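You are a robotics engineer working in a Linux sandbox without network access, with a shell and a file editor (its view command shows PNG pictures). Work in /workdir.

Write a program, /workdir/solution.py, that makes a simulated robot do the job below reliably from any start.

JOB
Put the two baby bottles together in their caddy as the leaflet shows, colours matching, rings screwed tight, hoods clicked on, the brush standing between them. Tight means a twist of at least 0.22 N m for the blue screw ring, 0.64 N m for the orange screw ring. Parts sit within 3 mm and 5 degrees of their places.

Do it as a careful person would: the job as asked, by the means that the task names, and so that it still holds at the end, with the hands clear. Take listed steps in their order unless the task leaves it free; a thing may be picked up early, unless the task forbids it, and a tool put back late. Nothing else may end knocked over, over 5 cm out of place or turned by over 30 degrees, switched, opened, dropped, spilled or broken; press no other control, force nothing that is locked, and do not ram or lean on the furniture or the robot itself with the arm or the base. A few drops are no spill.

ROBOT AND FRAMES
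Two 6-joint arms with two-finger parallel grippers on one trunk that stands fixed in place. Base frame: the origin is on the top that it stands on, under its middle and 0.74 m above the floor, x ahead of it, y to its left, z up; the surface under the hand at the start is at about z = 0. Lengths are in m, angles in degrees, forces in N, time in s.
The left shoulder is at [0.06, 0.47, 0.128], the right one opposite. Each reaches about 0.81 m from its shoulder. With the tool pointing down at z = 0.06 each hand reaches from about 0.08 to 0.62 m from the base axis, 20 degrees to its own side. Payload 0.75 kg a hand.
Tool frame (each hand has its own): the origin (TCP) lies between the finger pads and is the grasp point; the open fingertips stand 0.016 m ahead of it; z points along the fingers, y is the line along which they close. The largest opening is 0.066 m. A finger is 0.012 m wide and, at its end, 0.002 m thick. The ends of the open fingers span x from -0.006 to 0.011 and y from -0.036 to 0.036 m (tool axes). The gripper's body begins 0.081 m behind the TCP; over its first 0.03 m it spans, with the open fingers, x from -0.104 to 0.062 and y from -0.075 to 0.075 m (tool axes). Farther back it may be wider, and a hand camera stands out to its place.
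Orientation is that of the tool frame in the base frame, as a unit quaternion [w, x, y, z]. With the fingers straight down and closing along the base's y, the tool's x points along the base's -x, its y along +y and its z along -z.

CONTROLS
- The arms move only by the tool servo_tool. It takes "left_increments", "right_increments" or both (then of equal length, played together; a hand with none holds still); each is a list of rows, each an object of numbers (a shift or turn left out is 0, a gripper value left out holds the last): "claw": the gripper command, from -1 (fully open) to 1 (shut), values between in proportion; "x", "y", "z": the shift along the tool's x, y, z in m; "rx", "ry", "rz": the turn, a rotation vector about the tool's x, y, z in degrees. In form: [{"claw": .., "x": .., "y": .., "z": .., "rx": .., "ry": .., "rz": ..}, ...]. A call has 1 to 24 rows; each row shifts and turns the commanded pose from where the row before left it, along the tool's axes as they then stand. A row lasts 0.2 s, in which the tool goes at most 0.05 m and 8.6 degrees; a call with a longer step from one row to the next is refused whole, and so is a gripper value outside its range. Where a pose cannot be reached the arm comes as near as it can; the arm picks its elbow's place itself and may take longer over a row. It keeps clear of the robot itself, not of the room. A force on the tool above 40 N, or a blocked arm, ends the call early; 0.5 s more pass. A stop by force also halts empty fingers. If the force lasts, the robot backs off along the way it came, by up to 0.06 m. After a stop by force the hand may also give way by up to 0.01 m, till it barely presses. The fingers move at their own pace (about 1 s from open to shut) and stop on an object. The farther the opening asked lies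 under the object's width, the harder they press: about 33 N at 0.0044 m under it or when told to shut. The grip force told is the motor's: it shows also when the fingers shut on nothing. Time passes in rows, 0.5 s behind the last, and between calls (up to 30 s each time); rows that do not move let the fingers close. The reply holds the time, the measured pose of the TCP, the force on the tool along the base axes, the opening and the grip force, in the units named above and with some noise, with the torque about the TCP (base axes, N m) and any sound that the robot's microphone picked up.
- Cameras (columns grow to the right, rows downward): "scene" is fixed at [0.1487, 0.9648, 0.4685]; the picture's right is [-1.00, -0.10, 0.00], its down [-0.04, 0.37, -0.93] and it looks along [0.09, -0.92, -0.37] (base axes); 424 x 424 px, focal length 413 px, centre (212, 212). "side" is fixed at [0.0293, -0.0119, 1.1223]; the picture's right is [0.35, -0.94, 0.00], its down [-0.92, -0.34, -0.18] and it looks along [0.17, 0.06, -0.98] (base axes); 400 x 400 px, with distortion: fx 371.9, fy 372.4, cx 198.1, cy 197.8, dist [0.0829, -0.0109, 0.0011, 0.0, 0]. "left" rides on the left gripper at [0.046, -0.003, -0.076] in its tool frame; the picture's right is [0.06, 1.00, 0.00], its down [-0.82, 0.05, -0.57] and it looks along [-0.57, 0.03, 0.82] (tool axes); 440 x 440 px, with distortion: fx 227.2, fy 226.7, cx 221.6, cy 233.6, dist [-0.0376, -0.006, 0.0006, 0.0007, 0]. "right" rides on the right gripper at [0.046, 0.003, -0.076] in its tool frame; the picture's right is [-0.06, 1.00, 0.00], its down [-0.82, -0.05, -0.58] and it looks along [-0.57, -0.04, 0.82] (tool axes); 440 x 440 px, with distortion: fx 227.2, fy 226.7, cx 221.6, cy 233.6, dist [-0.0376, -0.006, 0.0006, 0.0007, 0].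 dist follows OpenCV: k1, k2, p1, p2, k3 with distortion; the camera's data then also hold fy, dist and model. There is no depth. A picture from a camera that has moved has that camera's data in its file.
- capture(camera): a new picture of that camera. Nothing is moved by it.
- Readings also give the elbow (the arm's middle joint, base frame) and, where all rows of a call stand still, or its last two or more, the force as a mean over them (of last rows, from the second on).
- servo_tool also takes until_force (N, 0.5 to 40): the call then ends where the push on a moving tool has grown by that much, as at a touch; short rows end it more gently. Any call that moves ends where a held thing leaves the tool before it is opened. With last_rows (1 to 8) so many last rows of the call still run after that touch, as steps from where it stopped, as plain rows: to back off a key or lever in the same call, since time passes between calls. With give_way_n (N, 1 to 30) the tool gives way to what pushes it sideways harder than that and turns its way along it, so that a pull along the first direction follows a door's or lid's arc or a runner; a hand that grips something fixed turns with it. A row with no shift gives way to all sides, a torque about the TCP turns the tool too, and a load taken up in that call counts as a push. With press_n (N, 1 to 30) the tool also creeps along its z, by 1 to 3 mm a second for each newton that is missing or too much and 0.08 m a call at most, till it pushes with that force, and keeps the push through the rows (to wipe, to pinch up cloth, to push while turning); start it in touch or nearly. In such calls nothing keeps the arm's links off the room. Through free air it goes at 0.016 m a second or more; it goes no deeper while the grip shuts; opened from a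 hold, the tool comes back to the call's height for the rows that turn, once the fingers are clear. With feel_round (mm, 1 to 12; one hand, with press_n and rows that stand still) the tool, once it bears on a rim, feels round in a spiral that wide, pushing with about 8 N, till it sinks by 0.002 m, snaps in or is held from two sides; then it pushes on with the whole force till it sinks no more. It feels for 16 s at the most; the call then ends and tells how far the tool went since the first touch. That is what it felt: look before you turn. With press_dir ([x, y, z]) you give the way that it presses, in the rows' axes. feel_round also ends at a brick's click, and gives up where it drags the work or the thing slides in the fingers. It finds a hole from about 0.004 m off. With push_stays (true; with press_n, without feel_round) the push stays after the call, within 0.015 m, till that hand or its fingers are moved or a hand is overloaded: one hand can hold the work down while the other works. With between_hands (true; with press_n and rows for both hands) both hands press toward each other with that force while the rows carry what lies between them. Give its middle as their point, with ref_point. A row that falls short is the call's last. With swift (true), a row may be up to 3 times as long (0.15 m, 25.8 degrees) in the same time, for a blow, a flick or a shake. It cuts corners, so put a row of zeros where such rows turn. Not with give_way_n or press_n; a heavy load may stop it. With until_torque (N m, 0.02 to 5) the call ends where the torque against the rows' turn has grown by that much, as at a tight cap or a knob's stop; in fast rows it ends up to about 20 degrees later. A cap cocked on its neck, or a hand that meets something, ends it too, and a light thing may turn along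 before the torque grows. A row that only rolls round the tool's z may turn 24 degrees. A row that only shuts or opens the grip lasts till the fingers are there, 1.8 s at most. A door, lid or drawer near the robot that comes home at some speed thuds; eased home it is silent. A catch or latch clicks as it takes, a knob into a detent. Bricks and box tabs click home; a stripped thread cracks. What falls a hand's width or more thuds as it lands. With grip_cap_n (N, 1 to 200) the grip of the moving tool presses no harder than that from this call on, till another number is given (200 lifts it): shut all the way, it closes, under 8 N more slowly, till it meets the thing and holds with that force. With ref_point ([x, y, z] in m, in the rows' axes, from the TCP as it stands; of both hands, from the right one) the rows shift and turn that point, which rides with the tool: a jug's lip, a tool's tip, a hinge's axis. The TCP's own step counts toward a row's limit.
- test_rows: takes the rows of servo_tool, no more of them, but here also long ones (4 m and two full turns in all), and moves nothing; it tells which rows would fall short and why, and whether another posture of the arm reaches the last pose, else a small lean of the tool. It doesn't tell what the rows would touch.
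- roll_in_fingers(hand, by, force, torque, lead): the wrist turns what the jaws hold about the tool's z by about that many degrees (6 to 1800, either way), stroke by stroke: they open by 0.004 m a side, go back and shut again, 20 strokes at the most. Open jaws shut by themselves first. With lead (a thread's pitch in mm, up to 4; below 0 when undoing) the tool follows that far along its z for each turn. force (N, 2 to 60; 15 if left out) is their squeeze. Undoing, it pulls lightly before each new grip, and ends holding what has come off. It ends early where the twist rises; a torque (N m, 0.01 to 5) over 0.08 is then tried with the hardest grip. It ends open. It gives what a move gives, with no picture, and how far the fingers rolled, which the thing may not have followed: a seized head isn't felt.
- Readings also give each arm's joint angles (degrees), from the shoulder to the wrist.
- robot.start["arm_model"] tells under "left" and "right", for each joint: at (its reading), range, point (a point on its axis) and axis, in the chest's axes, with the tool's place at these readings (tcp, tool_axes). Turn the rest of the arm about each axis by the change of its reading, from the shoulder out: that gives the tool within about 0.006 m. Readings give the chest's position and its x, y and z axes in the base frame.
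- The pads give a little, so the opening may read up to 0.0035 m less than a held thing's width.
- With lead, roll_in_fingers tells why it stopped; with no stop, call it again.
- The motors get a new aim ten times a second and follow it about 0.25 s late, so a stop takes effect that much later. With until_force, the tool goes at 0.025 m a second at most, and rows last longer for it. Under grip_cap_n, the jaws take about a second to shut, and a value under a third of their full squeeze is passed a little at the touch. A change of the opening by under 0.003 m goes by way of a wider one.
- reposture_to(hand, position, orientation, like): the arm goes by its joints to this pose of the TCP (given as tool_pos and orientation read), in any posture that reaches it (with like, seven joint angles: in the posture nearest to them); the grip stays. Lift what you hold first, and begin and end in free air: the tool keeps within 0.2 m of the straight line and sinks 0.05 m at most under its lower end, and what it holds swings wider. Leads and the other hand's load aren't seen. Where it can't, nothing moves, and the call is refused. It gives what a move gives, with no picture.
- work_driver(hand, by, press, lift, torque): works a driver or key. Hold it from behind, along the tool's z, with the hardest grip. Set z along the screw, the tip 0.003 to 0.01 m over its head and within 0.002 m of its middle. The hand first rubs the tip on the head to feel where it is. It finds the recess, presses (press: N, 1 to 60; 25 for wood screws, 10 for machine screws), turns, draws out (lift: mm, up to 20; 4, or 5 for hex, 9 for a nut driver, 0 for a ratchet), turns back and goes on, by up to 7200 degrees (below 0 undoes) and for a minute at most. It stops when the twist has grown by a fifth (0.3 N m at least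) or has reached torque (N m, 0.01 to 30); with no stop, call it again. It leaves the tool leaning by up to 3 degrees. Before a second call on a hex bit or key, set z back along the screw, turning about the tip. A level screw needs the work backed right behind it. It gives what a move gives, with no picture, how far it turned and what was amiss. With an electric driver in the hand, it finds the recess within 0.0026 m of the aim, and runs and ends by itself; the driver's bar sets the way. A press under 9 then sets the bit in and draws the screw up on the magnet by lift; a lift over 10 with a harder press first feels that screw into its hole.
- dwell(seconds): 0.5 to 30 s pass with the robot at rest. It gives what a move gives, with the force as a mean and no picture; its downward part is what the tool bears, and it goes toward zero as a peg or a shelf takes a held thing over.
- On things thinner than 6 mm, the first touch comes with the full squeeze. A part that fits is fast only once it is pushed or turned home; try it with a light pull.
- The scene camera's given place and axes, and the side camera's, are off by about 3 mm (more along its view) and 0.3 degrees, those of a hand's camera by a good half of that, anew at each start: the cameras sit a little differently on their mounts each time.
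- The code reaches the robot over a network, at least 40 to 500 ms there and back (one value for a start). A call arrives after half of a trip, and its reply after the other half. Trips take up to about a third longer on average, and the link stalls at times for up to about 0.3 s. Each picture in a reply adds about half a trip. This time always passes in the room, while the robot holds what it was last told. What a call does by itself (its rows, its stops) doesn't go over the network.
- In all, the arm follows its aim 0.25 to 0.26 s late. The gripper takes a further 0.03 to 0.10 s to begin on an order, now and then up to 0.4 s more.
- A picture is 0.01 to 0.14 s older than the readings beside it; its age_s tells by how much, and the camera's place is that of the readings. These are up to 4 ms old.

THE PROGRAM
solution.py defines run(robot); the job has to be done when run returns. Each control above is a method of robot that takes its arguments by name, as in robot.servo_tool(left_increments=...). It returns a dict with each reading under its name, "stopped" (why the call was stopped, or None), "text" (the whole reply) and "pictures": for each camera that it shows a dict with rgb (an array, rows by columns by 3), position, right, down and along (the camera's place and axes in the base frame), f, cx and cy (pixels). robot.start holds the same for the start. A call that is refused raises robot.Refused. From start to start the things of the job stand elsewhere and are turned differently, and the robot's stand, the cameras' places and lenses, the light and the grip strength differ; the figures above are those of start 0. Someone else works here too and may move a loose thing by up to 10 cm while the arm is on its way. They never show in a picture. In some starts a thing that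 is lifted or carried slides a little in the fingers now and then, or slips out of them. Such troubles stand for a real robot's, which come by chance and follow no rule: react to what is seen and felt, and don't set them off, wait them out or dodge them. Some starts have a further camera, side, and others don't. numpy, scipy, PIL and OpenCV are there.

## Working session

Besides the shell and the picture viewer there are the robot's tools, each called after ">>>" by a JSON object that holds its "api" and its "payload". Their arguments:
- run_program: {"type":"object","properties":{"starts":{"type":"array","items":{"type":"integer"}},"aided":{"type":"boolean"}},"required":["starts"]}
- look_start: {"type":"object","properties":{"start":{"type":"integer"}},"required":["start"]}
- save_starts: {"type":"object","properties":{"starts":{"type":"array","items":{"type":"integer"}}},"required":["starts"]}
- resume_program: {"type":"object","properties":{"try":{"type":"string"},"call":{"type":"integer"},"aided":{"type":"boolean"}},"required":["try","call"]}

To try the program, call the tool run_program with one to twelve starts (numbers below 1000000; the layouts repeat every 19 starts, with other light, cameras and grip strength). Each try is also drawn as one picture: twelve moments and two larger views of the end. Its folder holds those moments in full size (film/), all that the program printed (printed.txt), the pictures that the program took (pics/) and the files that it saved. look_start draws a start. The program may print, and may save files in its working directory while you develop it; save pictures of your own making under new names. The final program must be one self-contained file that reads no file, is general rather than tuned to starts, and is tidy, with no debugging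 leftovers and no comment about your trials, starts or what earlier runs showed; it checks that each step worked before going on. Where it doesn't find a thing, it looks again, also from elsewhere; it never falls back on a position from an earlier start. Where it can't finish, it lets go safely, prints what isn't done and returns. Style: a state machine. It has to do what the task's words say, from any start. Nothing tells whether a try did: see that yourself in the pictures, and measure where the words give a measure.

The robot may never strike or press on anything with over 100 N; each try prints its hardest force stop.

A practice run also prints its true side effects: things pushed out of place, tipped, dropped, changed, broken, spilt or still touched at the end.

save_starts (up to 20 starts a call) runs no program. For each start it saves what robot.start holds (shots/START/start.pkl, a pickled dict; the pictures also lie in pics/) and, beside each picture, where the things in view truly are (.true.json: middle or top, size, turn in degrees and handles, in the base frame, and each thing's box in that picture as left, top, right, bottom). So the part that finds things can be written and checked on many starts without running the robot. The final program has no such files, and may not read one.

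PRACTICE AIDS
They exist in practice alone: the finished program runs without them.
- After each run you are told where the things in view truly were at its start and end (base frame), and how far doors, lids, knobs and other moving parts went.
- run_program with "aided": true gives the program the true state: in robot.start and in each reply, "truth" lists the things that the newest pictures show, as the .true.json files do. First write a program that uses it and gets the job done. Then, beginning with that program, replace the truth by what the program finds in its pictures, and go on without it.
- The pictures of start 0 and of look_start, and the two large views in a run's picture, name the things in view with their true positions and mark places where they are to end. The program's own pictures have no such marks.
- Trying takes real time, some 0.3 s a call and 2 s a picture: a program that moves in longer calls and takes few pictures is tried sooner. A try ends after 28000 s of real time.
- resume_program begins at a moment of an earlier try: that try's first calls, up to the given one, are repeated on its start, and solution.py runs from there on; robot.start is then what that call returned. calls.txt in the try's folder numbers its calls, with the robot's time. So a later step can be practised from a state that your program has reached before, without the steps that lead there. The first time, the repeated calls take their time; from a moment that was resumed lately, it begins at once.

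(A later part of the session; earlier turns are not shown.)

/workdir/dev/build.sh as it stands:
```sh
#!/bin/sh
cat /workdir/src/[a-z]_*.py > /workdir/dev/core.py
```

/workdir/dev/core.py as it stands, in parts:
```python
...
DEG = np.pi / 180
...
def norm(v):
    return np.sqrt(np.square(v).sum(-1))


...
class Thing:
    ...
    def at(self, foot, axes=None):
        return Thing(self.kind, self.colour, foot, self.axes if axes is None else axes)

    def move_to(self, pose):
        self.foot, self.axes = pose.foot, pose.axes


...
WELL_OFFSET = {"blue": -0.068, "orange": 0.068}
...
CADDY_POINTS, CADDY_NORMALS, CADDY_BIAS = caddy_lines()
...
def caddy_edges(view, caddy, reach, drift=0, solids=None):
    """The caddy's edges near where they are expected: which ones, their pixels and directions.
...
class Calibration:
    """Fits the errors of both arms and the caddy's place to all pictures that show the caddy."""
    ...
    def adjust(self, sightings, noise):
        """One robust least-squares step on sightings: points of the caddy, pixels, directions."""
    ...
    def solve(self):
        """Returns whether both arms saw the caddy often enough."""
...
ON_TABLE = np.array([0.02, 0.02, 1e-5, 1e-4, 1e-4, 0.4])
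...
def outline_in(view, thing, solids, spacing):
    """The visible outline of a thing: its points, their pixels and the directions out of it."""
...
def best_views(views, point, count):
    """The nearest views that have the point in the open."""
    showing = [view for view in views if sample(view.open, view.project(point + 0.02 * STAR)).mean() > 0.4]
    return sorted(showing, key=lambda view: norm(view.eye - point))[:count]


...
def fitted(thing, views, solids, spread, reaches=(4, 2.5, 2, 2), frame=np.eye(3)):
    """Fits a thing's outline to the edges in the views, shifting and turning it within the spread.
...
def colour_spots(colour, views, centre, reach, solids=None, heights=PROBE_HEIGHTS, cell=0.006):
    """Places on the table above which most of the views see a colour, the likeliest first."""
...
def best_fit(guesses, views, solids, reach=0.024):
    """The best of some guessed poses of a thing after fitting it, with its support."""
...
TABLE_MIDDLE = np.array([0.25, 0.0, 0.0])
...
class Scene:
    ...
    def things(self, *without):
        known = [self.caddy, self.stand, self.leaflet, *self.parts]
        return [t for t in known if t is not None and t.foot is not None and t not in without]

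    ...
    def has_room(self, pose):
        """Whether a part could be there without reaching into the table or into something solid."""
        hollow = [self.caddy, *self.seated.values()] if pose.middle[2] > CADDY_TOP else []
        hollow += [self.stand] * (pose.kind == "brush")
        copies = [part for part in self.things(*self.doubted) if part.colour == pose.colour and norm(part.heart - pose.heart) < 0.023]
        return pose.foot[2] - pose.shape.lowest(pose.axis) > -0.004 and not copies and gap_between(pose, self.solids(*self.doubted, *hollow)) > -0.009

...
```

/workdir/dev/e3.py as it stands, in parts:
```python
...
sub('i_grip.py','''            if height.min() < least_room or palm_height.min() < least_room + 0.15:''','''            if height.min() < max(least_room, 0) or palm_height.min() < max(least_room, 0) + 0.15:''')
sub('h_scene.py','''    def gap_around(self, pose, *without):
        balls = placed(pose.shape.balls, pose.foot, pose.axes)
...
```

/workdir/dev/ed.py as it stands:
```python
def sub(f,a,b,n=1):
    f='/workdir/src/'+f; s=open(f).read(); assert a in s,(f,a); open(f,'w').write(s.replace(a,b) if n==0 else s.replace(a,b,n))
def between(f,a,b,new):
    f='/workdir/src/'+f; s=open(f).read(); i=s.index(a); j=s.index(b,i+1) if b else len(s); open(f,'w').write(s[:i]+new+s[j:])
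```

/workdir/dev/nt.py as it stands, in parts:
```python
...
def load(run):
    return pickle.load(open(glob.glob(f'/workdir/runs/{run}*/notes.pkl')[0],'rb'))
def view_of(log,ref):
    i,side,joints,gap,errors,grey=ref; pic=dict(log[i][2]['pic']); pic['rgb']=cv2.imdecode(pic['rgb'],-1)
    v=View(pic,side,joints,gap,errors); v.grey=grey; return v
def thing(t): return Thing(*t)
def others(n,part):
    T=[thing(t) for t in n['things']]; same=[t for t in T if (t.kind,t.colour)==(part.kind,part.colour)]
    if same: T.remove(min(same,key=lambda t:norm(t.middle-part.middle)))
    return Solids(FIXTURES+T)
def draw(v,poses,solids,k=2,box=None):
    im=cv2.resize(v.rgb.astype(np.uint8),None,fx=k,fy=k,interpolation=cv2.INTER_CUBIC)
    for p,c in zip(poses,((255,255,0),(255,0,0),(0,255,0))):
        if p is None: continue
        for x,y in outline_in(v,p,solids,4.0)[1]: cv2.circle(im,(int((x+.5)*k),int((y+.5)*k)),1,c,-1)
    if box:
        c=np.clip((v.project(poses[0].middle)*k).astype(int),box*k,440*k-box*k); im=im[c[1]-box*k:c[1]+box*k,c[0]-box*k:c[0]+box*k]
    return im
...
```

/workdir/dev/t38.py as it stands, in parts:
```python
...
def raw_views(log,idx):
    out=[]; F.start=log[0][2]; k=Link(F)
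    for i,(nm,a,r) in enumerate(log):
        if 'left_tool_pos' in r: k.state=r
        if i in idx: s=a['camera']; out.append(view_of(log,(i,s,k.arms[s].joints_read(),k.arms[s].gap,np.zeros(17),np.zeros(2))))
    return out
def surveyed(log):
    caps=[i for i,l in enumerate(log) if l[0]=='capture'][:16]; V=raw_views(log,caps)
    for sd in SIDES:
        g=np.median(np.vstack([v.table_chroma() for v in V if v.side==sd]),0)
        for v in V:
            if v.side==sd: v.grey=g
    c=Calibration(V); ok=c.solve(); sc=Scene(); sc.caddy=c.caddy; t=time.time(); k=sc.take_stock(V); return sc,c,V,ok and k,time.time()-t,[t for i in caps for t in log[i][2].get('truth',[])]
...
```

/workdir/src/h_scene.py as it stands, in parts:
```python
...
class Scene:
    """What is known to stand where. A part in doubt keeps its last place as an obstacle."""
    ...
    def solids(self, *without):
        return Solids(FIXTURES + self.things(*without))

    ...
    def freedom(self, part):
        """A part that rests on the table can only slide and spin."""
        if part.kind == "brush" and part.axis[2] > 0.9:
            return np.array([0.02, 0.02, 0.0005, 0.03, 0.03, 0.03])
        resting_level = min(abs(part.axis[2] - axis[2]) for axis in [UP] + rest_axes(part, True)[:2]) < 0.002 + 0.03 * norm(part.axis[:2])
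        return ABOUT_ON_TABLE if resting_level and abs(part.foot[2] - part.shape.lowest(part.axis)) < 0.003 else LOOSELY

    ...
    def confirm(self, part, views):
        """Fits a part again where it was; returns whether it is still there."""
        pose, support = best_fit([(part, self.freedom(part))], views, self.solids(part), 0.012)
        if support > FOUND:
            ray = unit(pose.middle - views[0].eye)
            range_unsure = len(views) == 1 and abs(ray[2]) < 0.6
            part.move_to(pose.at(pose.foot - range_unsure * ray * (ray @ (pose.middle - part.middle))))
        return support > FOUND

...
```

```bash
cd /workdir/dev; export OMP_NUM_THREADS=1 OPENBLAS_NUM_THREADS=1; awk '/not between the fingers/{f=1} f{print; n++} n>22{exit}' ../runs/033_start37/out.txt | cut -c1-150; cat > t57.py <<'E'
from nt import *
run=sys.argv[1]; log,notes=load(run); idx=[i for i,(n,k,r) in enumerate(log) if n=='capture']
ims=[]
for pic in map(int,sys.argv[2:]):
    n=[n for n in notes if n['views'][-1][0]==idx[pic-1]][0]
    v=view_of(log,n['views'][-1]); part=thing(n['part']); fit=n['fit'] and thing(n['fit'])
    ims.append(draw(v,[part,fit],others(n,part),3,73))
cv2.imwrite('/workdir/v/a.png',np.hstack(ims)[...,::-1])
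E
python3 t57.py 033_start37 88 91 92; cat ../src/e_view.py
```

```text
  TROUBLE the purple brush is not between the fingers
recover  [call 533 pic 91 t=915 real 1336] ('brush', None)
choose  [call 535 pic 91 t=918 real 1338] 
  plan purple brush right tilt 0 cost 0.9 seat [294.2, -100.4, 81.8]
approach  [call 535 pic 91 t=918 real 1339] ('brush', None)
    confirm pic 92 sup 0.32 shift [-10.7, 5.0, -0.0] err [-6.5, -0.9, -0.2] tilt 1.0/0
    confirm pic 94 sup 0.67 shift [-3.8, 6.1, 0.0] err [0.3, 0.2, -0.2] tilt 0.2/0
choose  [call 544 pic 94 t=937 real 1354] 
  plan purple brush right tilt 0 cost 0.8 seat [290.3, -94.3, 81.8]
approach  [call 544 pic 94 t=937 real 1355] ('brush', None)
    confirm pic 95 sup 0.56 shift [-1.7, 0.5, 0.0] err [-1.4, 0.7, -0.2] tilt 0.0/0
grasp  [call 546 pic 95 t=940 real 1358] ('brush', None)
    confirm pic 96 sup 0.75 shift [0.2, -0.2, 0.0] err [-1.2, 0.5, -0.2] tilt 0.1/0
    gap 0.0143 foot in tool [2.8, -0.0, 113.1]
carry  [call 550 pic 96 t=946 real 1363] ('brush', None)
put_down  [call 552 pic 96 t=952 real 1369] ('brush', None)
    held pic 97 sup 0.70 shift [-0.5, 0.7, -0.6] swing -1.4 gap 0.0143 err [-1.2, -1.3, 1.0] tilt 1.4/1
    caddy 91/97 [-0.5, 0.8] -0.04
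    held pic 98 sup 0.67 shift [0.3, -0.0, -0.3] swing 0.1 gap 0.0143 err [-1.5, -1.0, 1.6] tilt 0.3/1
    caddy 58/63 [0.1, -0.3] 0.07
    lowered [1.3, 1.4, -28.6] left 1.4 foot off [1.4, 2.6, 1.4] F [-0.1 -0.6  8.9]
check_seat  [call 562 pic 98 t=965 real 1386] ('brush', None)
    caddy 222/262 [0.4, 0.4] 0.09
# -------------------------------------------------------------------------------------- vision

TABLE_SPOTS = np.array([[x, y, 0.0] for x in np.arange(0, 0.46, 0.015) for y in np.arange(-0.45, 0.46, 0.015)])
STAR = unit(np.array([v for v in itertools.product((-1, 0, 1), repeat=3) if any(v)], float))

# Against the table's grey: the hues of a colour (degrees), and the saturations where it begins and ends.
COLOURS = {"blue": (105, 165, 0.11, 9), "green": (-172, -135, 0.14, 9), "purple": (-4, 75, 0.12, 9),
           "orange": (-66, -5, 0.2, 9), "wood": (-78, -56, 0.3, 1.2), "cream": (-100, -56, 0.08, 0.47)}


def ramp(values, middle, width):
    return np.clip((values - middle) / width + 0.5, 0, 1)


def chroma(rgb):
    level = np.log(rgb + 8)
    return level[..., ::2] - level[..., 1:2]


def sample(image, pixels):
    """The image's values at an array of (column, row) positions."""
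    listed = pixels.reshape(-1, 2).astype(np.float32)
    rows = listed[None] if 0 < len(listed) < 30000 else np.resize(listed, (len(listed) // 1024 + 1, 1024, 2))
    values = cv2.remap(image, rows, None, cv2.INTER_LINEAR, borderMode=cv2.BORDER_CONSTANT)
    return values.reshape(-1, *image.shape[2:])[:len(listed)].reshape(pixels.shape[:-1] + image.shape[2:])


class View:
    """A picture of a hand camera, with the place that it was taken from."""

    def __init__(self, picture, side, joints, gap, errors):
        self.side, self.joints = side, joints
        self.rgb = picture["rgb"].astype(np.float32)
        self.focal = np.array([picture["f"], picture.get("fy", picture["f"])])
        self.centre = np.array([picture["cx"], picture["cy"]]) - 0.5
        self.dist = np.array(picture.get("dist", np.zeros(5)), float)
        p, R = Chain(side).pose(joints)
        axes = Rotation.from_matrix(np.array([picture["right"], picture["down"], picture["along"]]).T).as_matrix()
        self.mount = R.T @ (picture["position"] - p), R.T @ axes
        self.place(errors)
        self.open = self.beside_fingers(gap)
        darkest = self.rgb.min(2)
        self.grey, self.colours = np.zeros(2), {}
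        self.tints = self.rgb @ np.array([[0.1, 0.1, 0.1], [0.7, -0.7, 0], [0.4, 0.4, -0.8]], np.float32).T
        self.white = darkest / np.percentile(darkest[self.open > 0], 90)

    def place(self, errors):
        """Corrects the camera's place by the errors of its arm."""
        self.tool = p, R = Chain(self.side, errors[12:]).pose(self.joints + errors[:6])
        self.eye, self.axes = p + R @ (self.mount[0] + errors[9:12]), R @ turn(errors[6:9]) @ self.mount[1]

    def project(self, points):
        local = (points - self.eye) @ self.axes
        depth = np.maximum(local[..., 2], 1e-4)
        x, y = local[..., 0] / depth, local[..., 1] / depth
        k1, k2, p1, p2, k3 = self.dist
        r2 = np.minimum(x * x + y * y, 3.0)
        radial = 1 + r2 * (k1 + r2 * (k2 + r2 * k3))
        return np.stack([x * radial + 2 * p1 * x * y + p2 * (r2 + 2 * x * x),
                         y * radial + 2 * p2 * x * y + p1 * (r2 + 2 * y * y)], -1) * self.focal + self.centre

    def rays(self, pixels):
        normalised = (pixels - self.centre) / self.focal
        straight = cv2.undistortPoints(normalised.reshape(-1, 1, 2), np.eye(3), self.dist).reshape(-1, 2)
        return unit(np.c_[straight, np.ones(len(straight))] @ self.axes.T)

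    def beside_fingers(self, gap):
        """A mask of the picture that is one where no finger stands in the way."""
        mask = np.zeros(self.rgb.shape[:2], np.uint8)
        mask[3:-3, 3:-3] = 1
        for finger in np.split(placed(hand_balls(gap)[-2 * len(FINGER_BALLS):], *self.tool), 2):
            for a in range(0, len(finger) - 3, 2):
                balls = finger[a:a + 5]
                rims = self.project(balls[:, None, :3] + balls[:, None, 3:] * STAR).reshape(-1, 2)
                cv2.fillConvexPoly(mask, cv2.convexHull(np.clip(rims, -2000, 2000).astype(np.int32)), 0)
        return mask.astype(np.float32)

    def table_chroma(self):
        pixels = self.project(TABLE_SPOTS)
        return chroma(sample(self.rgb, pixels[sample(self.open, pixels) > 0.99]))

    def colour(self, name):
        """How well each pixel matches a colour, from nought to one."""
        if name not in self.colours:
            first, last, weakest, strongest = COLOURS[name]
            red, blue = np.moveaxis(chroma(cv2.GaussianBlur(self.rgb, (0, 0), 0.6)) - self.grey, -1, 0)
            hue, saturation = np.arctan2(blue, red) / DEG, np.hypot(red, blue)
            match = ramp(hue, first, 8) * ramp(-hue, -last, 8) * ramp(saturation, weakest, 0.6 * weakest)
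            match *= ramp(-saturation, -strongest, 0.1) * ramp(self.rgb.max(2), 30, 20)
            self.colours[name] = (match * self.open).astype(np.float32)
        return self.colours[name]

    def edge_lines(self, points, tangents, normals):
        """Where points of an edge lie in the picture, and the picture's directions across it."""
        pixels, onward, outside = self.project(np.array([points, points + 1e-4 * tangents, points + 1e-4 * normals]))
        along = unit(onward - pixels)
        across = along[:, ::-1] * [-1, 1]
        return pixels, across * np.sign(np.sum((outside - pixels) * across, 1))[:, None]
```

View /workdir/v/a.png

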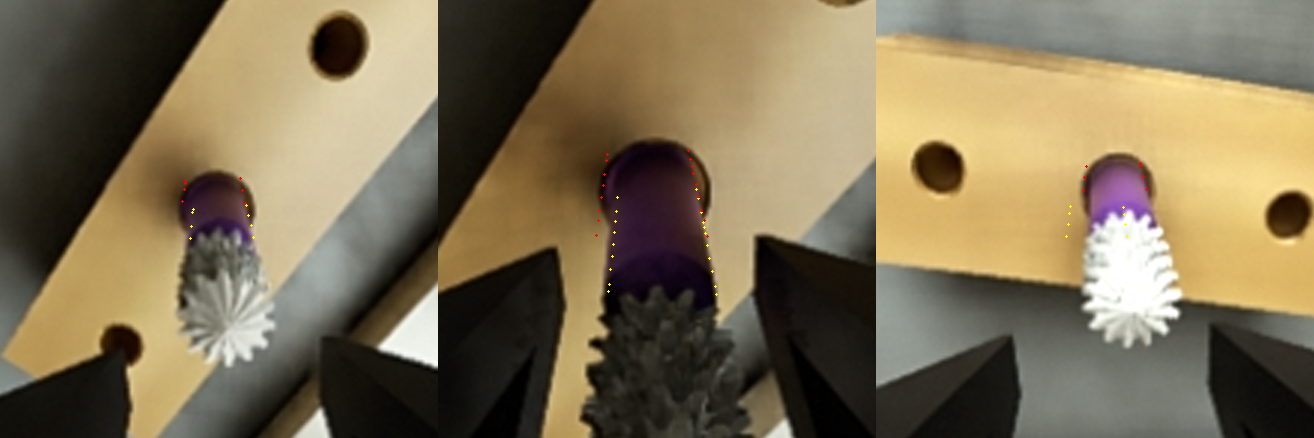

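```bash
cd /workdir/dev; export OMP_NUM_THREADS=1 OPENBLAS_NUM_THREADS=1; cat > e1.py <<'E'
from ed import *
sub('h_scene.py','''        pose, support = best_fit([(part, self.freedom(part))], views, self.solids(part), 0.012)
''','''        solids, freedom = self.solids(part), self.freedom(part)
        fits = fitted(part, views, solids, freedom), best_fit([(part, freedom)], views, solids, 0.012)
        pose, support = max(fits, key=lambda fit: fit[1] + 0.05 * (fit is fits[0]))
''')
sub('h_scene.py','np.array([0.02, 0.02, 0.0005, 0.03, 0.03, 0.03])','np.array([0.002, 0.002, 0.0005, 0.02, 0.02, 0.02])')
E
python3 e1.py; cd ..; sh dev/build.sh; cd dev; cat t38.py; python3 t38.py 033_start32; cat > t58.py <<'E'
from nt import *
# replay all confirms: old (slid) against new
import collections
S=collections.defaultdict(list)
NAME={'bottle': 'feeding', 'tube': 'tube', 'teat': 'bottle teat', 'ring': 'ring', 'hood': 'hood', 'brush': 'brush'}
for run in sorted(glob.glob('/workdir/runs/033_start*')):
    log,notes=load(run.split('/')[-1]+'/..'*0) if 0 else pickle.load(open(run+'/notes.pkl','rb'))
    for n in notes:
        if n['kind']!='confirm': continue
        part=thing(n['part']); V=[view_of(log,v) for v in n['views']]
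        sc=Scene(); so=others(n,part); sc.solids=lambda *a:so
        ok=sc.confirm(part,V)
        c=[t for t in n['truth'] if NAME[part.kind] in t['name'] and 'stand' not in t['name'] and (part.colour not in WELL_OFFSET or part.colour in t['name'])]
        if not c: continue
        g=n['gauge']; c=min((np.array(t['centre'])-g[0]+g[2] for t in c),key=lambda c:norm(c-part.middle))
        old=n['fit'] and thing(n['fit'])
        e0,e1=norm(old.middle-c)*1000 if old else -1,norm(part.middle-c)*1000
        S[part.kind].append((e0,e1,ok))
        if abs(e0-e1)>1.5 or not ok: print(run[-7:],part,len(V),'old %.1f new %.1f'%(e0,e1),ok)
for k,v in S.items():
    v=np.array(v); print(k,len(v),np.median(v[:,:2],0),v[:,2].mean())
E
python3 t58.py
```

```text
"""replays the first survey of runs and compares with truth"""
from t34 import *
class F: start=None
def raw_views(log,idx):
    out=[]; F.start=log[0][2]; k=Link(F)
    for i,(nm,a,r) in enumerate(log):
        if 'left_tool_pos' in r: k.state=r
        if i in idx: s=a['camera']; out.append(view_of(log,(i,s,k.arms[s].joints_read(),k.arms[s].gap,np.zeros(17),np.zeros(2))))
    return out
def surveyed(log):
    caps=[i for i,l in enumerate(log) if l[0]=='capture'][:16]; V=raw_views(log,caps)
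    for sd in SIDES:
        g=np.median(np.vstack([v.table_chroma() for v in V if v.side==sd]),0)
        for v in V:
            if v.side==sd: v.grey=g
    c=Calibration(V); ok=c.solve(); sc=Scene(); sc.caddy=c.caddy; t=time.time(); k=sc.take_stock(V); return sc,c,V,ok and k,time.time()-t,[t for i in caps for t in log[i][2].get('truth',[])]
if __name__=='__main__':
  for run in sys.argv[1:]:
    log,notes=load(run); sc,c,V,ok,dt,T=surveyed(log); n=dict(truth=T,gauge=notes[0]['gauge'])
    print(run,ok,'%.0fs'%dt,[round(norm(p.middle-truth_of(n,p))*1000) if p.foot is not None else None for p in sc.parts])
033_start32 False 39s [1, 2, 1, 3, 1, 3, 2, 2, None, 2, 2]
start26 green tube 1 old 3.1 new 11.1 False
start26 green tube 1 old 1.4 new 2.2 False
start26 orange ring 1 old -1.0 new 89.3 False
start26 purple brush 1 old 6.1 new 0.8 True
start29 purple brush 1 old 2.8 new 0.9 False
start30 purple brush 1 old 4.6 new 0.8 False
start31 green tube 1 old -1.0 new 281.7 False
start31 green tube 2 old -1.0 new 281.7 False
start31 green tube 1 old 55.3 new 57.7 False
start32 cream teat 1 old -1.0 new 64.0 False
start32 cream teat 2 old -1.0 new 64.0 False
start32 blue ring 1 old 3.9 new 1.2 True
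start32 purple brush 1 old 5.4 new 1.0 False
start33 purple brush 1 old 6.2 new 0.7 False
start34 purple brush 1 old 0.4 new 0.4 False
start35 blue hood 1 old -1.0 new 72.9 False
start35 blue hood 2 old -1.0 new 72.9 False
start36 cream teat 1 old -1.0 new 71.4 False
start36 cream teat 2 old -1.0 new 71.4 False
start37 cream teat 1 old -1.0 new 91.9 False
start37 cream teat 2 old -1.0 new 100.2 False
start37 purple brush 1 old 7.5 new 1.3 True
start37 purple brush 1 old 7.2 new 1.9 True
start57 purple brush 1 old 1.6 new 0.6 False
start57 purple brush 1 old 4.2 new 2.7 True
bottle 48 [1.46 1.49] 1.0
tube 65 [1.65 1.65] 0.9230769230769231
teat 50 [1.79 1.93] 0.88
ring 46 [1.24 1.24] 0.9782608695652174
hood 46 [1.8  1.91] 0.9565217391304348
brush 37 [1.7  1.14] 0.8378378378378378
```

```bash
cd /workdir/dev; export OMP_NUM_THREADS=1 OPENBLAS_NUM_THREADS=1; cat > t59.py <<'E'
from t38 import *
log,notes=load('033_start32'); sc,c,V,ok,dt,T=surveyed(log); g=notes[0]['gauge']
t=[t for t in T if 'hood' in t['name'] and 'blue' in t['name']][0]; print(t['centre'],t['tilt'])
c=np.array(t['centre'])-g[0]+g[2]; part=sc.doubted[0]; pose=part.at(np.r_[c[:2],0],np.eye(3))
so=sc.solids(part); W=best_views(V,pose.middle,8); print(fitted(pose,W,so,ON_TABLE)[1],[round(fitted(pose,[w],so,ON_TABLE)[1],2) for w in W], sc.has_room(pose))
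print(colour_spots('blue',V,TABLE_MIDDLE,.6,so))
ims=[draw(v,[pose],so,3,55) for v in W]; ims+= [ims[0]*0]*(8-len(ims))
cv2.imwrite('/workdir/v/a.png',np.vstack([np.hstack(ims[:4]),np.hstack(ims[4:])])[...,::-1])
E
python3 t59.py
```

```text
[0.243, 0.382, 0.025] 0
0.5554183601711905 [np.float64(0.06), np.float64(0.55), np.float64(0.58), np.float64(0.63), np.float64(0.52), np.float64(0.52), np.float64(0.54), np.float64(0.49)] True
[array([ 0.42, -0.07,  0.06]), array([0.24, 0.38, 0.03]), array([0.07, 0.25, 0.03]), array([0.54, 0.34, 0.09]), array([ 0.4 , -0.06,  0.09]), array([0.59, 0.25, 0.06]), array([0.58, 0.32, 0.06]), array([0.21, 0.4 , 0.09]), array([0.7 , 0.2 , 0.01]), array([0.67, 0.29, 0.01]), array([0.24, 0.32, 0.06]), array([0.55, 0.5 , 0.09]), array([ 0.68, -0.29,  0.01]), array([0.64, 0.29, 0.03]), array([ 0.57, -0.31,  0.09]), array([ 0.65, -0.31,  0.03]), array([0.59, 0.46, 0.06]), array([0.59, 0.51, 0.06]), array([0.27, 0.4 , 0.09]), array([ 0.62, -0.29,  0.06]), array([0.65, 0.22, 0.03]), array([0.64, 0.53, 0.03]), array([ 0.46, -0.6 ,  0.09]), array([0.67, 0.53, 0.01]), array([ 0.7 , -0.43,  0.01]), array([0.45, 0.09, 0.09]), array([0.08, 0.17, 0.06]), array([0.66, 0.34, 0.03]), array([0.03, 0.03, 0.06]), array([ 0.52, -0.6 ,  0.06]), array([0.67, 0.46, 0.01]), array([0.64, 0.43, 0.03]), array([0.66, 0.41, 0.01]), array([ 0.49, -0.6 ,  0.03])]
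```

View /workdir/v/a.png

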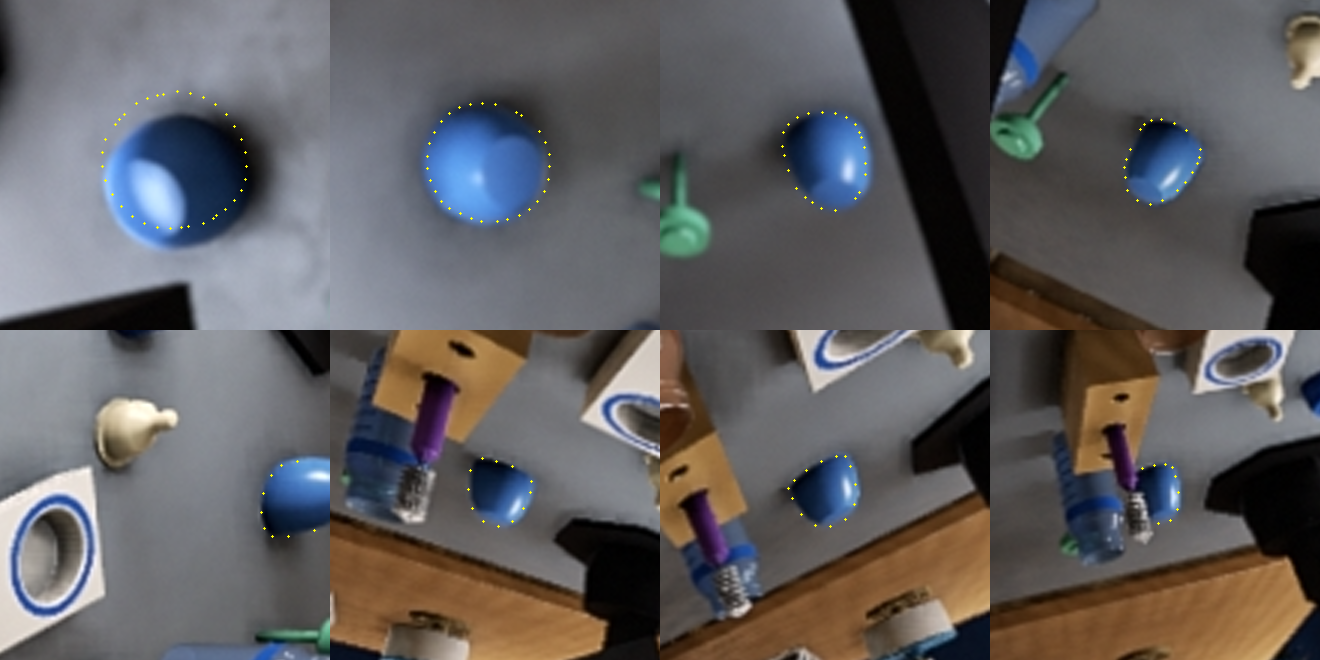

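```bash
cd /workdir/dev; export OMP_NUM_THREADS=1 OPENBLAS_NUM_THREADS=1; cat >> t59.py <<'E'
print([V.index(w) for w in W], c_ if 0 else '')
part.move_to(pose)
ims=[]
for v in [W[0],W[1],V[2]]:
    im=v.rgb.astype(np.uint8).copy()
    for t in sc.things():
        if t.kind!='leaflet':
            for x,y in outline_in(v,t,sc.solids(t),4.0)[1]: im[int(y+.5),int(x+.5)]=(255,255,0)
    ims.append(cv2.resize(im,None,fx=1.3,fy=1.3))
cv2.imwrite('/workdir/v/a.png',np.hstack(ims)[...,::-1])
for n,k,r in log[:8]: print(n,r.get('left_tool_pos'),r.get('time'),r.get('pic',{}).get('age_s'),r.get('pic',{}).get('position'))
E
python3 t59.py | tail -9; cat ../src/f_calib.py
```

```text
[2, 4, 6, 13, 15, 9, 8, 10] 
servo_tool [0.2714, 0.227, 0.3323] 0.8 None None
reposture_to [0.2715, 0.227, 0.3322] 2.7 None None
servo_tool [0.2715, 0.2271, 0.3324] 6.9 None None
reposture_to [0.2712, 0.2269, 0.3324] 7.7 None None
servo_tool [0.2882, 0.3425, 0.2409] 10.9 None None
capture None None 0.049 [0.24 0.41 0.26]
servo_tool [0.2598, 0.3289, 0.2624] 14.4 None None
capture None None 0.036 [0.31 0.4  0.28]


WELL_OFFSET = {"blue": -0.068, "orange": 0.068}
CADDY_TOP = 0.03
ERROR_SPREAD = np.r_[np.array([0.7, 0.4, 0.3, 2.5, 1.5, 2.5, 0.15, 0.15, 0.15]) * DEG, [0.0015] * 3,
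                     0.0045, 0.003, 0.001, 0.3 * DEG, 0.3 * DEG]
READING_SPREAD = np.full(6, 0.06 * DEG)


def caddy_lines():
    """The edges on the caddy's top: points, normals out of its white face, and their bias in pixels."""
    points, normals = [], []
    circles = [(x, radius, out, 48) for x in WELL_OFFSET.values() for radius, out in ((0.0363, -1), (0.03185, 1))]
    for x, radius, out, count in circles + [(0.0, 0.0081, -1, 14)]:
        around = np.array([flat(2 * np.pi * i / count) for i in range(count)])
        points.append([x, 0, CADDY_TOP + (0.0004 if x else 0)] + radius * around)
        normals.append(out * around)
    round_ones = sum(map(len, points))
    for sign in (1, -1):
        points += [np.linspace([-0.105, sign * 0.0419, CADDY_TOP], [0.105, sign * 0.0419, CADDY_TOP], 36),
                   np.linspace([sign * 0.1098, -0.038, CADDY_TOP], [sign * 0.1098, 0.038, CADDY_TOP], 16)]
        normals += [np.tile([0.0, sign, 0], (36, 1)), np.tile([sign, 0.0, 0], (16, 1))]
    points = np.vstack(points)
    return points, np.vstack(normals), np.where(np.arange(len(points)) < round_ones, -0.2, 0.26)


CADDY_POINTS, CADDY_NORMALS, CADDY_BIAS = caddy_lines()


def annulus(inner, outer, cell):
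    reach = int(outer / cell) + 1
    radius = np.hypot(*np.mgrid[-reach:reach + 1, -reach:reach + 1]) * cell
    kernel = ((radius >= inner) & (radius <= outer)).astype(np.float32)
    return kernel / kernel.sum()


def well_rings(view, cell=0.003):
    """Where the blue and the orange ring of the caddy seem to lie, seen from above, or None."""
    grid = np.moveaxis(np.mgrid[-0.02:0.55:cell, -0.42:0.42:cell, CADDY_TOP:1:1][..., 0], 0, -1)
    pixels = view.project(grid)
    rgb = sample(view.rgb, pixels)
    known = sample(view.open, pixels) * (unit(view.eye - grid)[..., 2] > 0.5)
    if known.sum() < 2000:
        return None
    tint = (rgb[..., 0] - rgb[..., 2]) / (rgb[..., 0] + rgb[..., 2] + 30)
    tint -= np.median(tint[known > 0.5])
    peaks = []
    for sign in (-1, 1):
        strength = (np.clip(sign * tint - 0.05, 0, 0.25) * known).astype(np.float32)
        ring, inside, outside = (cv2.filter2D(strength, -1, annulus(a, b, cell)) for a, b in ((0.03, 0.038), (0, 0.024), (0.043, 0.048)))
        score = ring - 2 * inside - outside
        best = (score == cv2.dilate(score, np.ones((11, 11)))) & (score > 0.03)
        peaks.append(list(zip(score[best], grid[best])))
    pairs = [(min(a, b), one, other) for a, one in peaks[0] for b, other in peaks[1] if abs(norm(one - other) - 0.136) < 0.014]
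    return np.array(max(pairs, key=lambda pair: pair[0])[1:]) if pairs else None


def steepest(profiles, steps, reach):
    """Where each profile falls most steeply, near its middle by preference, and by how much."""
    falls, steps = profiles[:, :-4] - profiles[:, 4:], steps[2:-2]
    best = np.argmax(falls * np.exp(-0.5 * (steps / (1.3 * reach)) ** 2), 1)
    inner = np.clip(best, 1, len(steps) - 2)
    a, b, c = (falls[np.arange(len(falls)), inner + i] for i in (-1, 0, 1))
    shift = np.clip(0.5 * (a - c) / np.minimum(a - 2 * b + c, -1e-9), -1, 1)
    return steps[inner] + shift * (steps[1] - steps[0]), np.where(best == inner, b, 0)


def caddy_edges(view, caddy, reach, drift=0, solids=None):
    """The caddy's edges near where they are expected: which ones, their pixels and directions.

    The last value tells how many of them should be in sight.
    """
    points = CADDY_POINTS @ caddy.axes.T + caddy.foot
    tangents = cross(UP, CADDY_NORMALS) @ caddy.axes.T
    pixels, across = view.edge_lines(points, tangents, CADDY_NORMALS @ caddy.axes.T)
    seen = np.ones(len(points), bool) if solids is None else ~solids.hide(view.eye, points + 0.001 * UP, 0.002)
    if drift:
        shifted = pixels + np.mgrid[-drift:drift + 1, -drift:drift + 1].reshape(2, -1, 1).transpose(1, 2, 0)
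        falls = np.clip(sample(view.white, shifted - across) - sample(view.white, shifted + across), -0.3, 0.3)
        pixels = shifted[np.argmax((falls * sample(view.open, shifted) * seen).sum(1))]
    steps = np.arange(-reach - 1, reach + 1.01, 0.5)
    offsets, falls = steepest(sample(view.white, pixels[:, None] + steps[:, None] * across[:, None]), steps, reach)
    pixels = pixels + (offsets - CADDY_BIAS)[:, None] * across
    seen &= sample(view.open, pixels) > 0.99
    found = seen & (falls > 0.15)
    return found, pixels[found], across[found], seen.sum()


def caddy_at(place):
    return Thing("caddy", foot=np.array([place[0], place[1], 0.0]), axes=about_z(place[2]))


def slopes_of(function, x, steps):
    """A function's values and their derivatives."""
    values = function(x)
    return values, np.array([(function(x + step) - values) / step.sum() for step in np.diag(steps)]).T


def caddy_misses(view, place, points, pixels, across):
    caddy = caddy_at(place)
    return np.sum((view.project(points @ caddy.axes.T + caddy.foot) - pixels) * across, 1)


def tracked_caddy(caddy, views, solids):
    """Fits the caddy near where it was. Returns it, the edge points that fit and those in sight."""
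    start = place = np.r_[caddy.foot[:2], np.arctan2(caddy.axes[1, 0], caddy.axes[0, 0])]
    stiffness = np.array([0.004, 0.004, 1.5 * DEG]) ** -2
    for reach, drift, noise in ((2, 4, 1.0), (2, 0, 0.6), (1.5, 0, 0.4)):
        H, g, fitting, in_sight = np.diag(stiffness), stiffness * (place - start), 0, 0
        for view in views:
            found, pixels, across, seen = caddy_edges(view, caddy_at(place), reach, drift, solids)
            r, J = slopes_of(lambda x: caddy_misses(view, x, CADDY_POINTS[found], pixels, across), place, np.full(3, 1e-5))
            weight = 0.2 / (noise ** 2 + r ** 2)
            H, g = H + J.T * weight @ J, g + J.T * weight @ r
            fitting, in_sight = fitting + np.sum(np.abs(r) < 0.8), in_sight + seen
        place = place - np.linalg.solve(H, g)
    return caddy_at(place), fitting, in_sight


def sought_caddy(caddy, views, cell=0.002):
    """The likeliest place of a caddy that has been moved, by the edges of its white top."""
    grid = caddy.foot + np.moveaxis(np.mgrid[-0.25:0.25:cell, -0.25:0.25:cell, CADDY_TOP:1:1][..., 0], 0, -1)
    slopes = np.zeros((2, *grid.shape[:2]), np.float32)
    for view in views:
        pixels = view.project(grid)
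        white = cv2.GaussianBlur(sample(view.white, pixels), (0, 0), 1.0)
        slopes += np.clip(np.gradient(white), -0.06, 0.06) * cv2.erode(sample(view.open, pixels), np.ones((5, 5)))
    best = 0.0, caddy
    for angle in np.arange(-45, 46, 2) * DEG:
        axes, kernels = about_z(angle) @ caddy.axes, np.zeros((2, 125, 125), np.float32)
        rows, columns, _ = np.round(CADDY_POINTS @ axes.T / cell + 62).astype(int).T
        kernels[:, rows, columns] = -(CADDY_NORMALS @ axes.T).T[:2]
        score = sum(cv2.filter2D(slope, -1, kernel, borderType=cv2.BORDER_CONSTANT) for slope, kernel in zip(slopes, kernels))
        best = max(best, (score.max(), caddy.at(grid.reshape(-1, 3)[score.argmax()] * [1, 1, 0], axes)), key=lambda option: option[0])
    return best[1]


class Calibration:
    """Fits the errors of both arms and the caddy's place to all pictures that show the caddy."""

    def __init__(self, views):
        self.views = views
        self.spread = np.r_[ERROR_SPREAD, ERROR_SPREAD, 1.0, 1.0, 10.0, np.tile(READING_SPREAD, len(views))]
        self.x = np.zeros(len(self.spread))
        self.caddy, self.errors, self.support = None, None, {}

    def columns(self, i):
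        first = 17 * SIDES.index(self.views[i].side)
        return np.r_[first:first + 17, 34:37, 37 + 6 * i:43 + 6 * i]

    def unknowns(self, i):
        """The arm's errors at one view, followed by the caddy's place."""
        x = self.x[self.columns(i)]
        return np.r_[x[:6] + x[20:], x[6:20]]

    def adjust(self, sightings, noise):
        """One robust least-squares step on sightings: points of the caddy, pixels, directions."""
        H, g = np.diag(self.spread ** -2), self.x / self.spread ** 2
        for i, (points, pixels, across) in sightings.items():
            def misses(x, view=self.views[i]):
                view.place(x[:17])
                return caddy_misses(view, x[17:], points, pixels, across)
            r, J = slopes_of(misses, self.unknowns(i), np.full(20, 1e-5))
            J, weight = np.c_[J, J[:, :6]], 1 / (noise ** 2 + r ** 2 / 2)
            H[np.ix_(self.columns(i), self.columns(i))] += J.T * weight @ J
            g[self.columns(i)] += J.T * weight @ r
            self.support[i] = int((np.abs(r) < 2 * noise).sum())
        self.x -= np.linalg.solve(H, g)
        self.caddy = caddy_at(self.x[34:37])
        self.errors = dict(zip(SIDES, np.split(self.x[:34], 2)))
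        for i, view in enumerate(self.views):
            view.place(self.unknowns(i)[:17])

    def solve(self):
        """Returns whether both arms saw the caddy often enough."""
        for view in self.views:
            view.place(np.zeros(17))
        rings = {i: pair for i, pair in enumerate(map(well_rings, self.views)) if pair is not None}
        if not rings:
            return False
        usual = max(rings.values(), key=lambda a: sum(norm(a - b).max() < 0.06 for b in rings.values()))
        self.x[34:37] = *usual.mean(0)[:2], np.arctan2(*(usual[1] - usual[0])[1::-1])
        centres = np.repeat([[x, 0, CADDY_TOP] for x in WELL_OFFSET.values()], 2, 0)
        sightings = {i: (centres, np.repeat(self.views[i].project(pair), 2, 0), np.tile(np.eye(2), (2, 1)))
                     for i, pair in rings.items() if norm(pair - usual).max() < 0.08}
        for noise in (20, 8, 3, 1.5):
            self.adjust(sightings, noise)
        for reach, drift, noise in ((2, 9, 1.0), (2, 4, 0.7), (2, 2, 0.5), (1.5, 0, 0.3), (1.5, 0, 0.25)):
            edges = {i: caddy_edges(view, self.caddy, reach, drift) for i, view in enumerate(self.views)}
            self.support = {}
            for _ in range(2):
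                self.adjust({i: (CADDY_POINTS[found], *rest) for i, (found, *rest, _) in edges.items() if found.sum() > 90}, noise)
        return all(sum(count > 100 for i, count in self.support.items() if self.views[i].side == side) >= 4 for side in SIDES)
```

View /workdir/v/a.png

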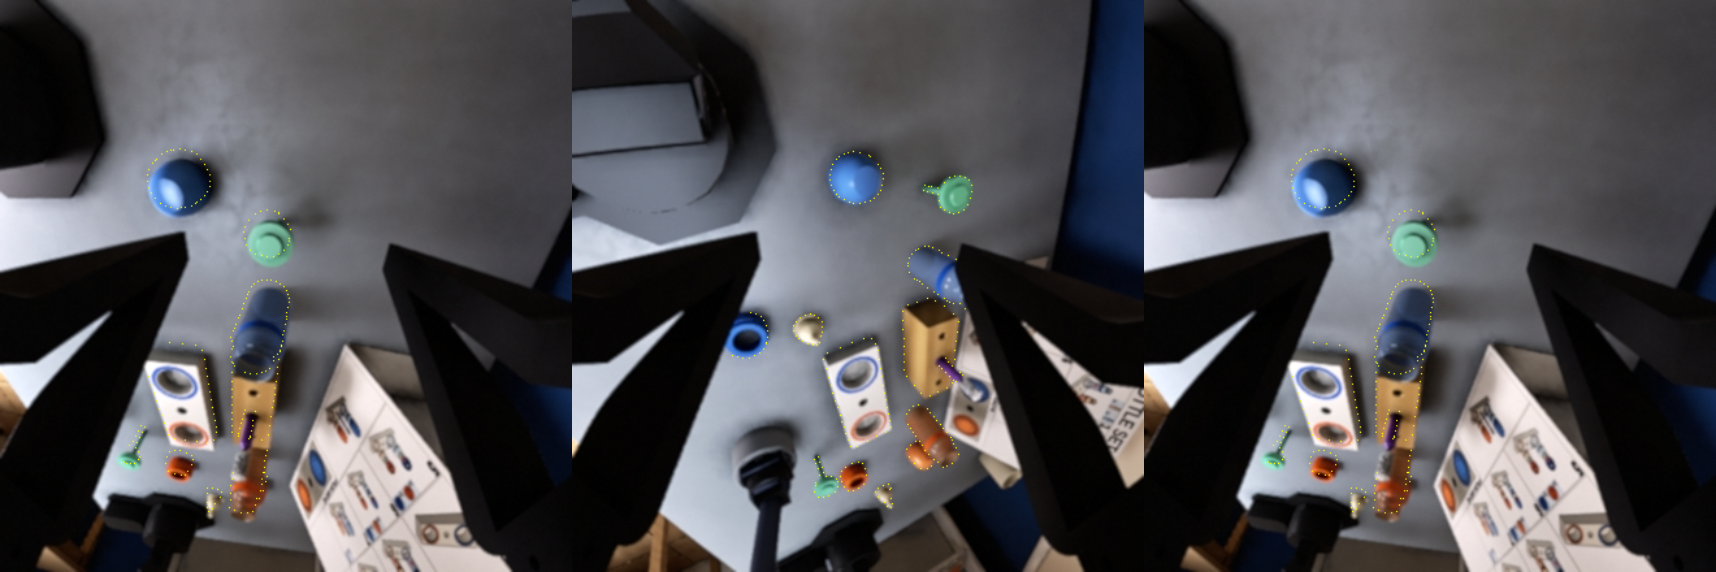

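```bash
cd /workdir/dev; export OMP_NUM_THREADS=1 OPENBLAS_NUM_THREADS=1; cat > t60.py <<'E'
from t38 import *
for run in sys.argv[1:]:
    log,notes=load(run)
    caps=[i for i,l in enumerate(log) if l[0]=='capture'][:16]; V=raw_views(log,caps)
    c=Calibration(V); ok=c.solve()
    print(run,ok,[c.support.get(i,0) for i in range(16)],np.round([norm(c.x[37+6*i:43+6*i])/DEG for i in range(16)],1))
    if len(sys.argv)==2:
        print(c.errors['left'][:9]/DEG,c.errors['left'][9:15]*1000)
        for i in caps[:4]: print(log[i-1][0],log[i-1][2]['text'][:200].replace('\n',' '),log[i][2]['pic']['age_s'],log[i][2]['pic']['position'],log[i-1][2]['left_tool_pos'],V[caps.index(i)].mount[0]*1000)
E
python3 t60.py 033_start32;  python3 t60.py $(ls ../runs | grep 033)
```

```text
033_start32 True [49, 245, 65, 176, 201, 284, 271, 275, 229, 282, 235, 307, 258, 286, 277, 286] [0.1 0.3 0.4 0.3 0.2 0.2 0.2 0.1 0.1 0.1 0.1 0.2 0.1 0.1 0.1 0.1]
[-1.03 -0.87  0.19  2.73 -2.47  0.96 -0.08  0.09  0.01] [-1.49 -1.44 -0.33 -5.89  1.58 -2.58]
servo_tool time: 10.9 left_tool_pos: [0.2882, 0.3425, 0.2409] left_orientation: [0.3, 0.37, 0.834, -0.278] left_ft_force: [1.2, -0.6, 1.1] left_mean force: [1.39, -0.26, 0.68] left_ft_torque: [-0.03, 0.03, 0.01] 0.049 [0.24 0.41 0.26] [0.2882, 0.3425, 0.2409] [ 47.02  -3.21 -76.56]
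servo_tool time: 14.4 left_tool_pos: [0.2598, 0.3289, 0.2624] left_orientation: [0.206, 0.854, 0.347, -0.329] left_ft_force: [-2.0, 0.3, -0.7] left_mean force: [-1.75, 0.04, -1.04] left_ft_torque: [-0.01, 0.0, 0 0.036 [0.31 0.4  0.28] [0.2598, 0.3289, 0.2624] [ 46.24  -3.46 -75.65]
servo_tool time: 17.4 left_tool_pos: [0.3809, 0.4051, 0.2511] left_orientation: [-0.053, 0.709, 0.701, -0.061] left_ft_force: [-2.6, 0.3, -2.1] left_mean force: [-2.02, 0.71, -1.1] left_ft_torque: [0.01, 0.01, - 0.026 [0.39 0.45 0.33] [0.3809, 0.4051, 0.2511] [ 46.75  -3.26 -75.78]
servo_tool time: 20.6 left_tool_pos: [0.3105, 0.0487, 0.2961] left_orientation: [0.019, 0.963, 0.254, 0.093] left_ft_force: [-0.7, 0.2, -0.3] left_mean force: [-1.52, 2.2, -1.31] left_ft_torque: [0.0, 0.03, 0.08 0.048 [0.33 0.07 0.38] [0.3105, 0.0487, 0.2961] [ 45.91  -3.1  -76.26]
033_start25 True [241, 267, 224, 277, 231, 292, 275, 292, 229, 255, 189, 245, 303, 289, 280, 277] [0.  0.  0.  0.  0.1 0.1 0.  0.1 0.1 0.  0.  0.1 0.  0.  0.  0.1]
033_start26 True [269, 265, 233, 244, 227, 280, 282, 274, 271, 266, 229, 290, 220, 280, 279, 278] [0.  0.  0.  0.  0.1 0.1 0.  0.  0.  0.1 0.  0.  0.  0.  0.  0. ]
033_start29 True [263, 251, 218, 308, 243, 301, 298, 297, 284, 273, 228, 262, 286, 294, 306, 304] [0.1 0.  0.  0.1 0.1 0.  0.  0.  0.1 0.1 0.1 0.  0.1 0.1 0.  0. ]
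033_start30 True [240, 268, 243, 308, 239, 293, 294, 285, 260, 255, 212, 277, 187, 278, 283, 271] [0.  0.  0.  0.1 0.1 0.  0.  0.  0.  0.  0.  0.  0.  0.  0.  0. ]
033_start31 True [222, 269, 234, 306, 214, 279, 262, 234, 280, 292, 259, 293, 250, 246, 282, 277] [0.1 0.1 0.  0.1 0.  0.  0.  0.  0.  0.1 0.  0.1 0.1 0.  0.1 0. ]
033_start32 True [49, 245, 65, 176, 201, 284, 271, 275, 229, 282, 235, 307, 258, 286, 277, 286] [0.1 0.3 0.4 0.3 0.2 0.2 0.2 0.1 0.1 0.1 0.1 0.2 0.1 0.1 0.1 0.1]
033_start33 True [268, 263, 240, 307, 238, 284, 283, 278, 259, 263, 215, 229, 189, 275, 270, 266] [0.1 0.1 0.1 0.1 0.  0.  0.  0.1 0.  0.  0.1 0.  0.1 0.1 0.  0. ]
033_start34 True [257, 270, 230, 276, 219, 279, 272, 272, 304, 288, 286, 295, 294, 267, 252, 275] [0.  0.1 0.  0.1 0.  0.1 0.  0.  0.  0.1 0.  0.1 0.  0.  0.  0. ]
033_start35 True [277, 277, 239, 283, 254, 276, 242, 259, 268, 290, 253, 306, 223, 276, 245, 278] [0.1 0.1 0.1 0.2 0.1 0.1 0.1 0.  0.1 0.1 0.  0.1 0.1 0.1 0.1 0.1]
033_start36 True [214, 257, 225, 285, 212, 278, 283, 274, 286, 291, 263, 288, 248, 283, 285, 289] [0.1 0.  0.1 0.  0.  0.  0.  0.  0.  0.1 0.1 0.1 0.1 0.1 0.1 0.1]
033_start37 True [264, 238, 228, 305, 226, 292, 279, 283, 172, 303, 216, 199, 302, 286, 292, 303] [0.  0.1 0.  0.  0.  0.  0.  0.  0.1 0.1 0.1 0.  0.2 0.1 0.1 0.2]
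033_start57 True [242, 280, 258, 309, 259, 275, 247, 249, 235, 254, 203, 281, 180, 205, 223, 196] [0.  0.  0.  0.1 0.  0.1 0.  0.  0.  0.  0.  0.  0.1 0.  0.  0. ]
```

```bash
cd /workdir/dev; export OMP_NUM_THREADS=1 OPENBLAS_NUM_THREADS=1; cat > t61.py <<'E'
from t38 import *
log,notes=load('033_start32')
caps=[i for i,l in enumerate(log) if l[0]=='capture'][:16]; V=raw_views(log,caps)
adj=Calibration.adjust
def a2(s,si,noise):
    adj(s,si,noise); print(noise,[(s.support.get(i,0),len(si[i][0]) if i in si else 0) for i in range(8)],s.x[:6]/DEG)
Calibration.adjust=a2
c=Calibration(V); ok=c.solve(); self=c
print()
for reach, drift, noise in ((2, 9, 1.0), (2, 4, 0.7), (2, 2, 0.5), (1.5, 0, 0.3), (1.5, 0, 0.25)):
            edges = {i: caddy_edges(view, self.caddy, reach, drift) for i, view in enumerate(self.views)}
            self.support = {}
            for _ in range(2):
                self.adjust({i: (CADDY_POINTS[found], *rest) for i, (found, *rest, _) in edges.items() if found.sum() > 90}, noise)
E
python3 t61.py | cut -c1-200
```

```text
20 [(0, 0), (0, 0), (0, 0), (0, 0), (0, 0), (4, 4), (4, 4), (4, 4)] [ 0.05 -0.03 -0.03  1.32 -0.72  0.09]
8 [(0, 0), (0, 0), (0, 0), (0, 0), (0, 0), (4, 4), (4, 4), (4, 4)] [-0.02 -0.04 -0.05  1.31 -1.17 -0.12]
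3 [(0, 0), (0, 0), (0, 0), (0, 0), (0, 0), (4, 4), (4, 4), (4, 4)] [-0.31 -0.05 -0.06  1.19 -1.43 -0.27]
1.5 [(0, 0), (0, 0), (0, 0), (0, 0), (0, 0), (4, 4), (4, 4), (4, 4)] [-0.6  -0.06 -0.07  1.3  -1.55 -0.16]
1.0 [(0, 0), (44, 184), (58, 101), (18, 177), (140, 259), (270, 287), (280, 305), (249, 282)] [-0.94 -0.16 -0.12  2.52 -2.3   0.89]
1.0 [(0, 0), (125, 184), (73, 101), (177, 177), (259, 259), (286, 287), (298, 305), (282, 282)] [-0.95 -0.48 -0.06  2.45 -2.3   0.87]
0.7 [(0, 0), (111, 261), (74, 107), (176, 176), (259, 259), (286, 286), (287, 299), (282, 282)] [-1.07 -0.45  0.16  2.62 -2.49  0.73]
0.7 [(0, 0), (261, 261), (75, 107), (176, 176), (259, 259), (286, 286), (287, 299), (282, 282)] [-1.09 -0.4   0.17  2.66 -2.54  0.72]
0.5 [(52, 127), (256, 257), (65, 107), (179, 179), (233, 256), (287, 287), (281, 296), (280, 282)] [-1.06 -0.76  0.29  2.64 -2.5   0.77]
0.5 [(64, 127), (256, 257), (67, 107), (179, 179), (232, 256), (287, 287), (281, 296), (280, 282)] [-1.06 -0.89  0.32  2.64 -2.49  0.78]
0.3 [(41, 108), (249, 259), (53, 95), (176, 177), (205, 253), (284, 287), (275, 287), (279, 283)] [-1.03 -0.92  0.27  2.67 -2.46  0.89]
0.3 [(43, 108), (249, 259), (60, 95), (176, 177), (205, 253), (284, 287), (274, 287), (279, 283)] [-1.02 -0.91  0.26  2.69 -2.47  0.92]
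0.25 [(48, 107), (244, 260), (60, 105), (176, 177), (201, 250), (284, 287), (271, 287), (275, 283)] [-1.03 -0.9   0.22  2.71 -2.47  0.94]
0.25 [(49, 107), (245, 260), (65, 105), (176, 177), (201, 250), (284, 287), (271, 287), (275, 283)] [-1.03 -0.87  0.19  2.73 -2.47  0.96]

1.0 [(98, 280), (259, 259), (95, 236), (177, 177), (257, 257), (287, 287), (290, 290), (282, 282)] [-0.96 -0.38 -0.22  3.16 -2.55  1.45]
1.0 [(280, 280), (259, 259), (236, 236), (177, 177), (257, 257), (287, 287), (290, 290), (282, 282)] [-0.96 -0.38 -0.27  3.17 -2.52  1.46]
0.7 [(280, 280), (260, 260), (233, 233), (176, 176), (249, 257), (286, 286), (286, 296), (282, 282)] [-0.95 -0.42 -0.28  3.16 -2.5   1.47]
0.7 [(280, 280), (260, 260), (233, 233), (176, 176), (245, 257), (286, 286), (286, 296), (282, 282)] [-0.95 -0.42 -0.28  3.16 -2.5   1.47]
0.5 [(280, 280), (259, 260), (230, 234), (177, 177), (233, 257), (286, 286), (281, 295), (280, 282)] [-0.94 -0.42 -0.3   3.15 -2.49  1.49]
0.5 [(280, 280), (259, 260), (230, 234), (177, 177), (229, 257), (286, 286), (280, 295), (280, 282)] [-0.94 -0.42 -0.3   3.15 -2.48  1.49]
0.3 [(265, 280), (250, 260), (218, 234), (177, 177), (206, 246), (284, 286), (275, 287), (276, 284)] [-0.94 -0.44 -0.31  3.14 -2.48  1.51]
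0.3 [(265, 280), (251, 260), (218, 234), (177, 177), (206, 246), (284, 286), (275, 287), (276, 284)] [-0.94 -0.44 -0.31  3.14 -2.49  1.51]
0.25 [(258, 280), (248, 260), (214, 234), (175, 176), (197, 244), (282, 286), (273, 287), (274, 284)] [-0.94 -0.44 -0.31  3.14 -2.48  1.52]
0.25 [(258, 280), (248, 260), (214, 234), (175, 176), (199, 244), (282, 286), (273, 287), (275, 284)] [-0.94 -0.44 -0.31  3.14 -2.48  1.52]
```

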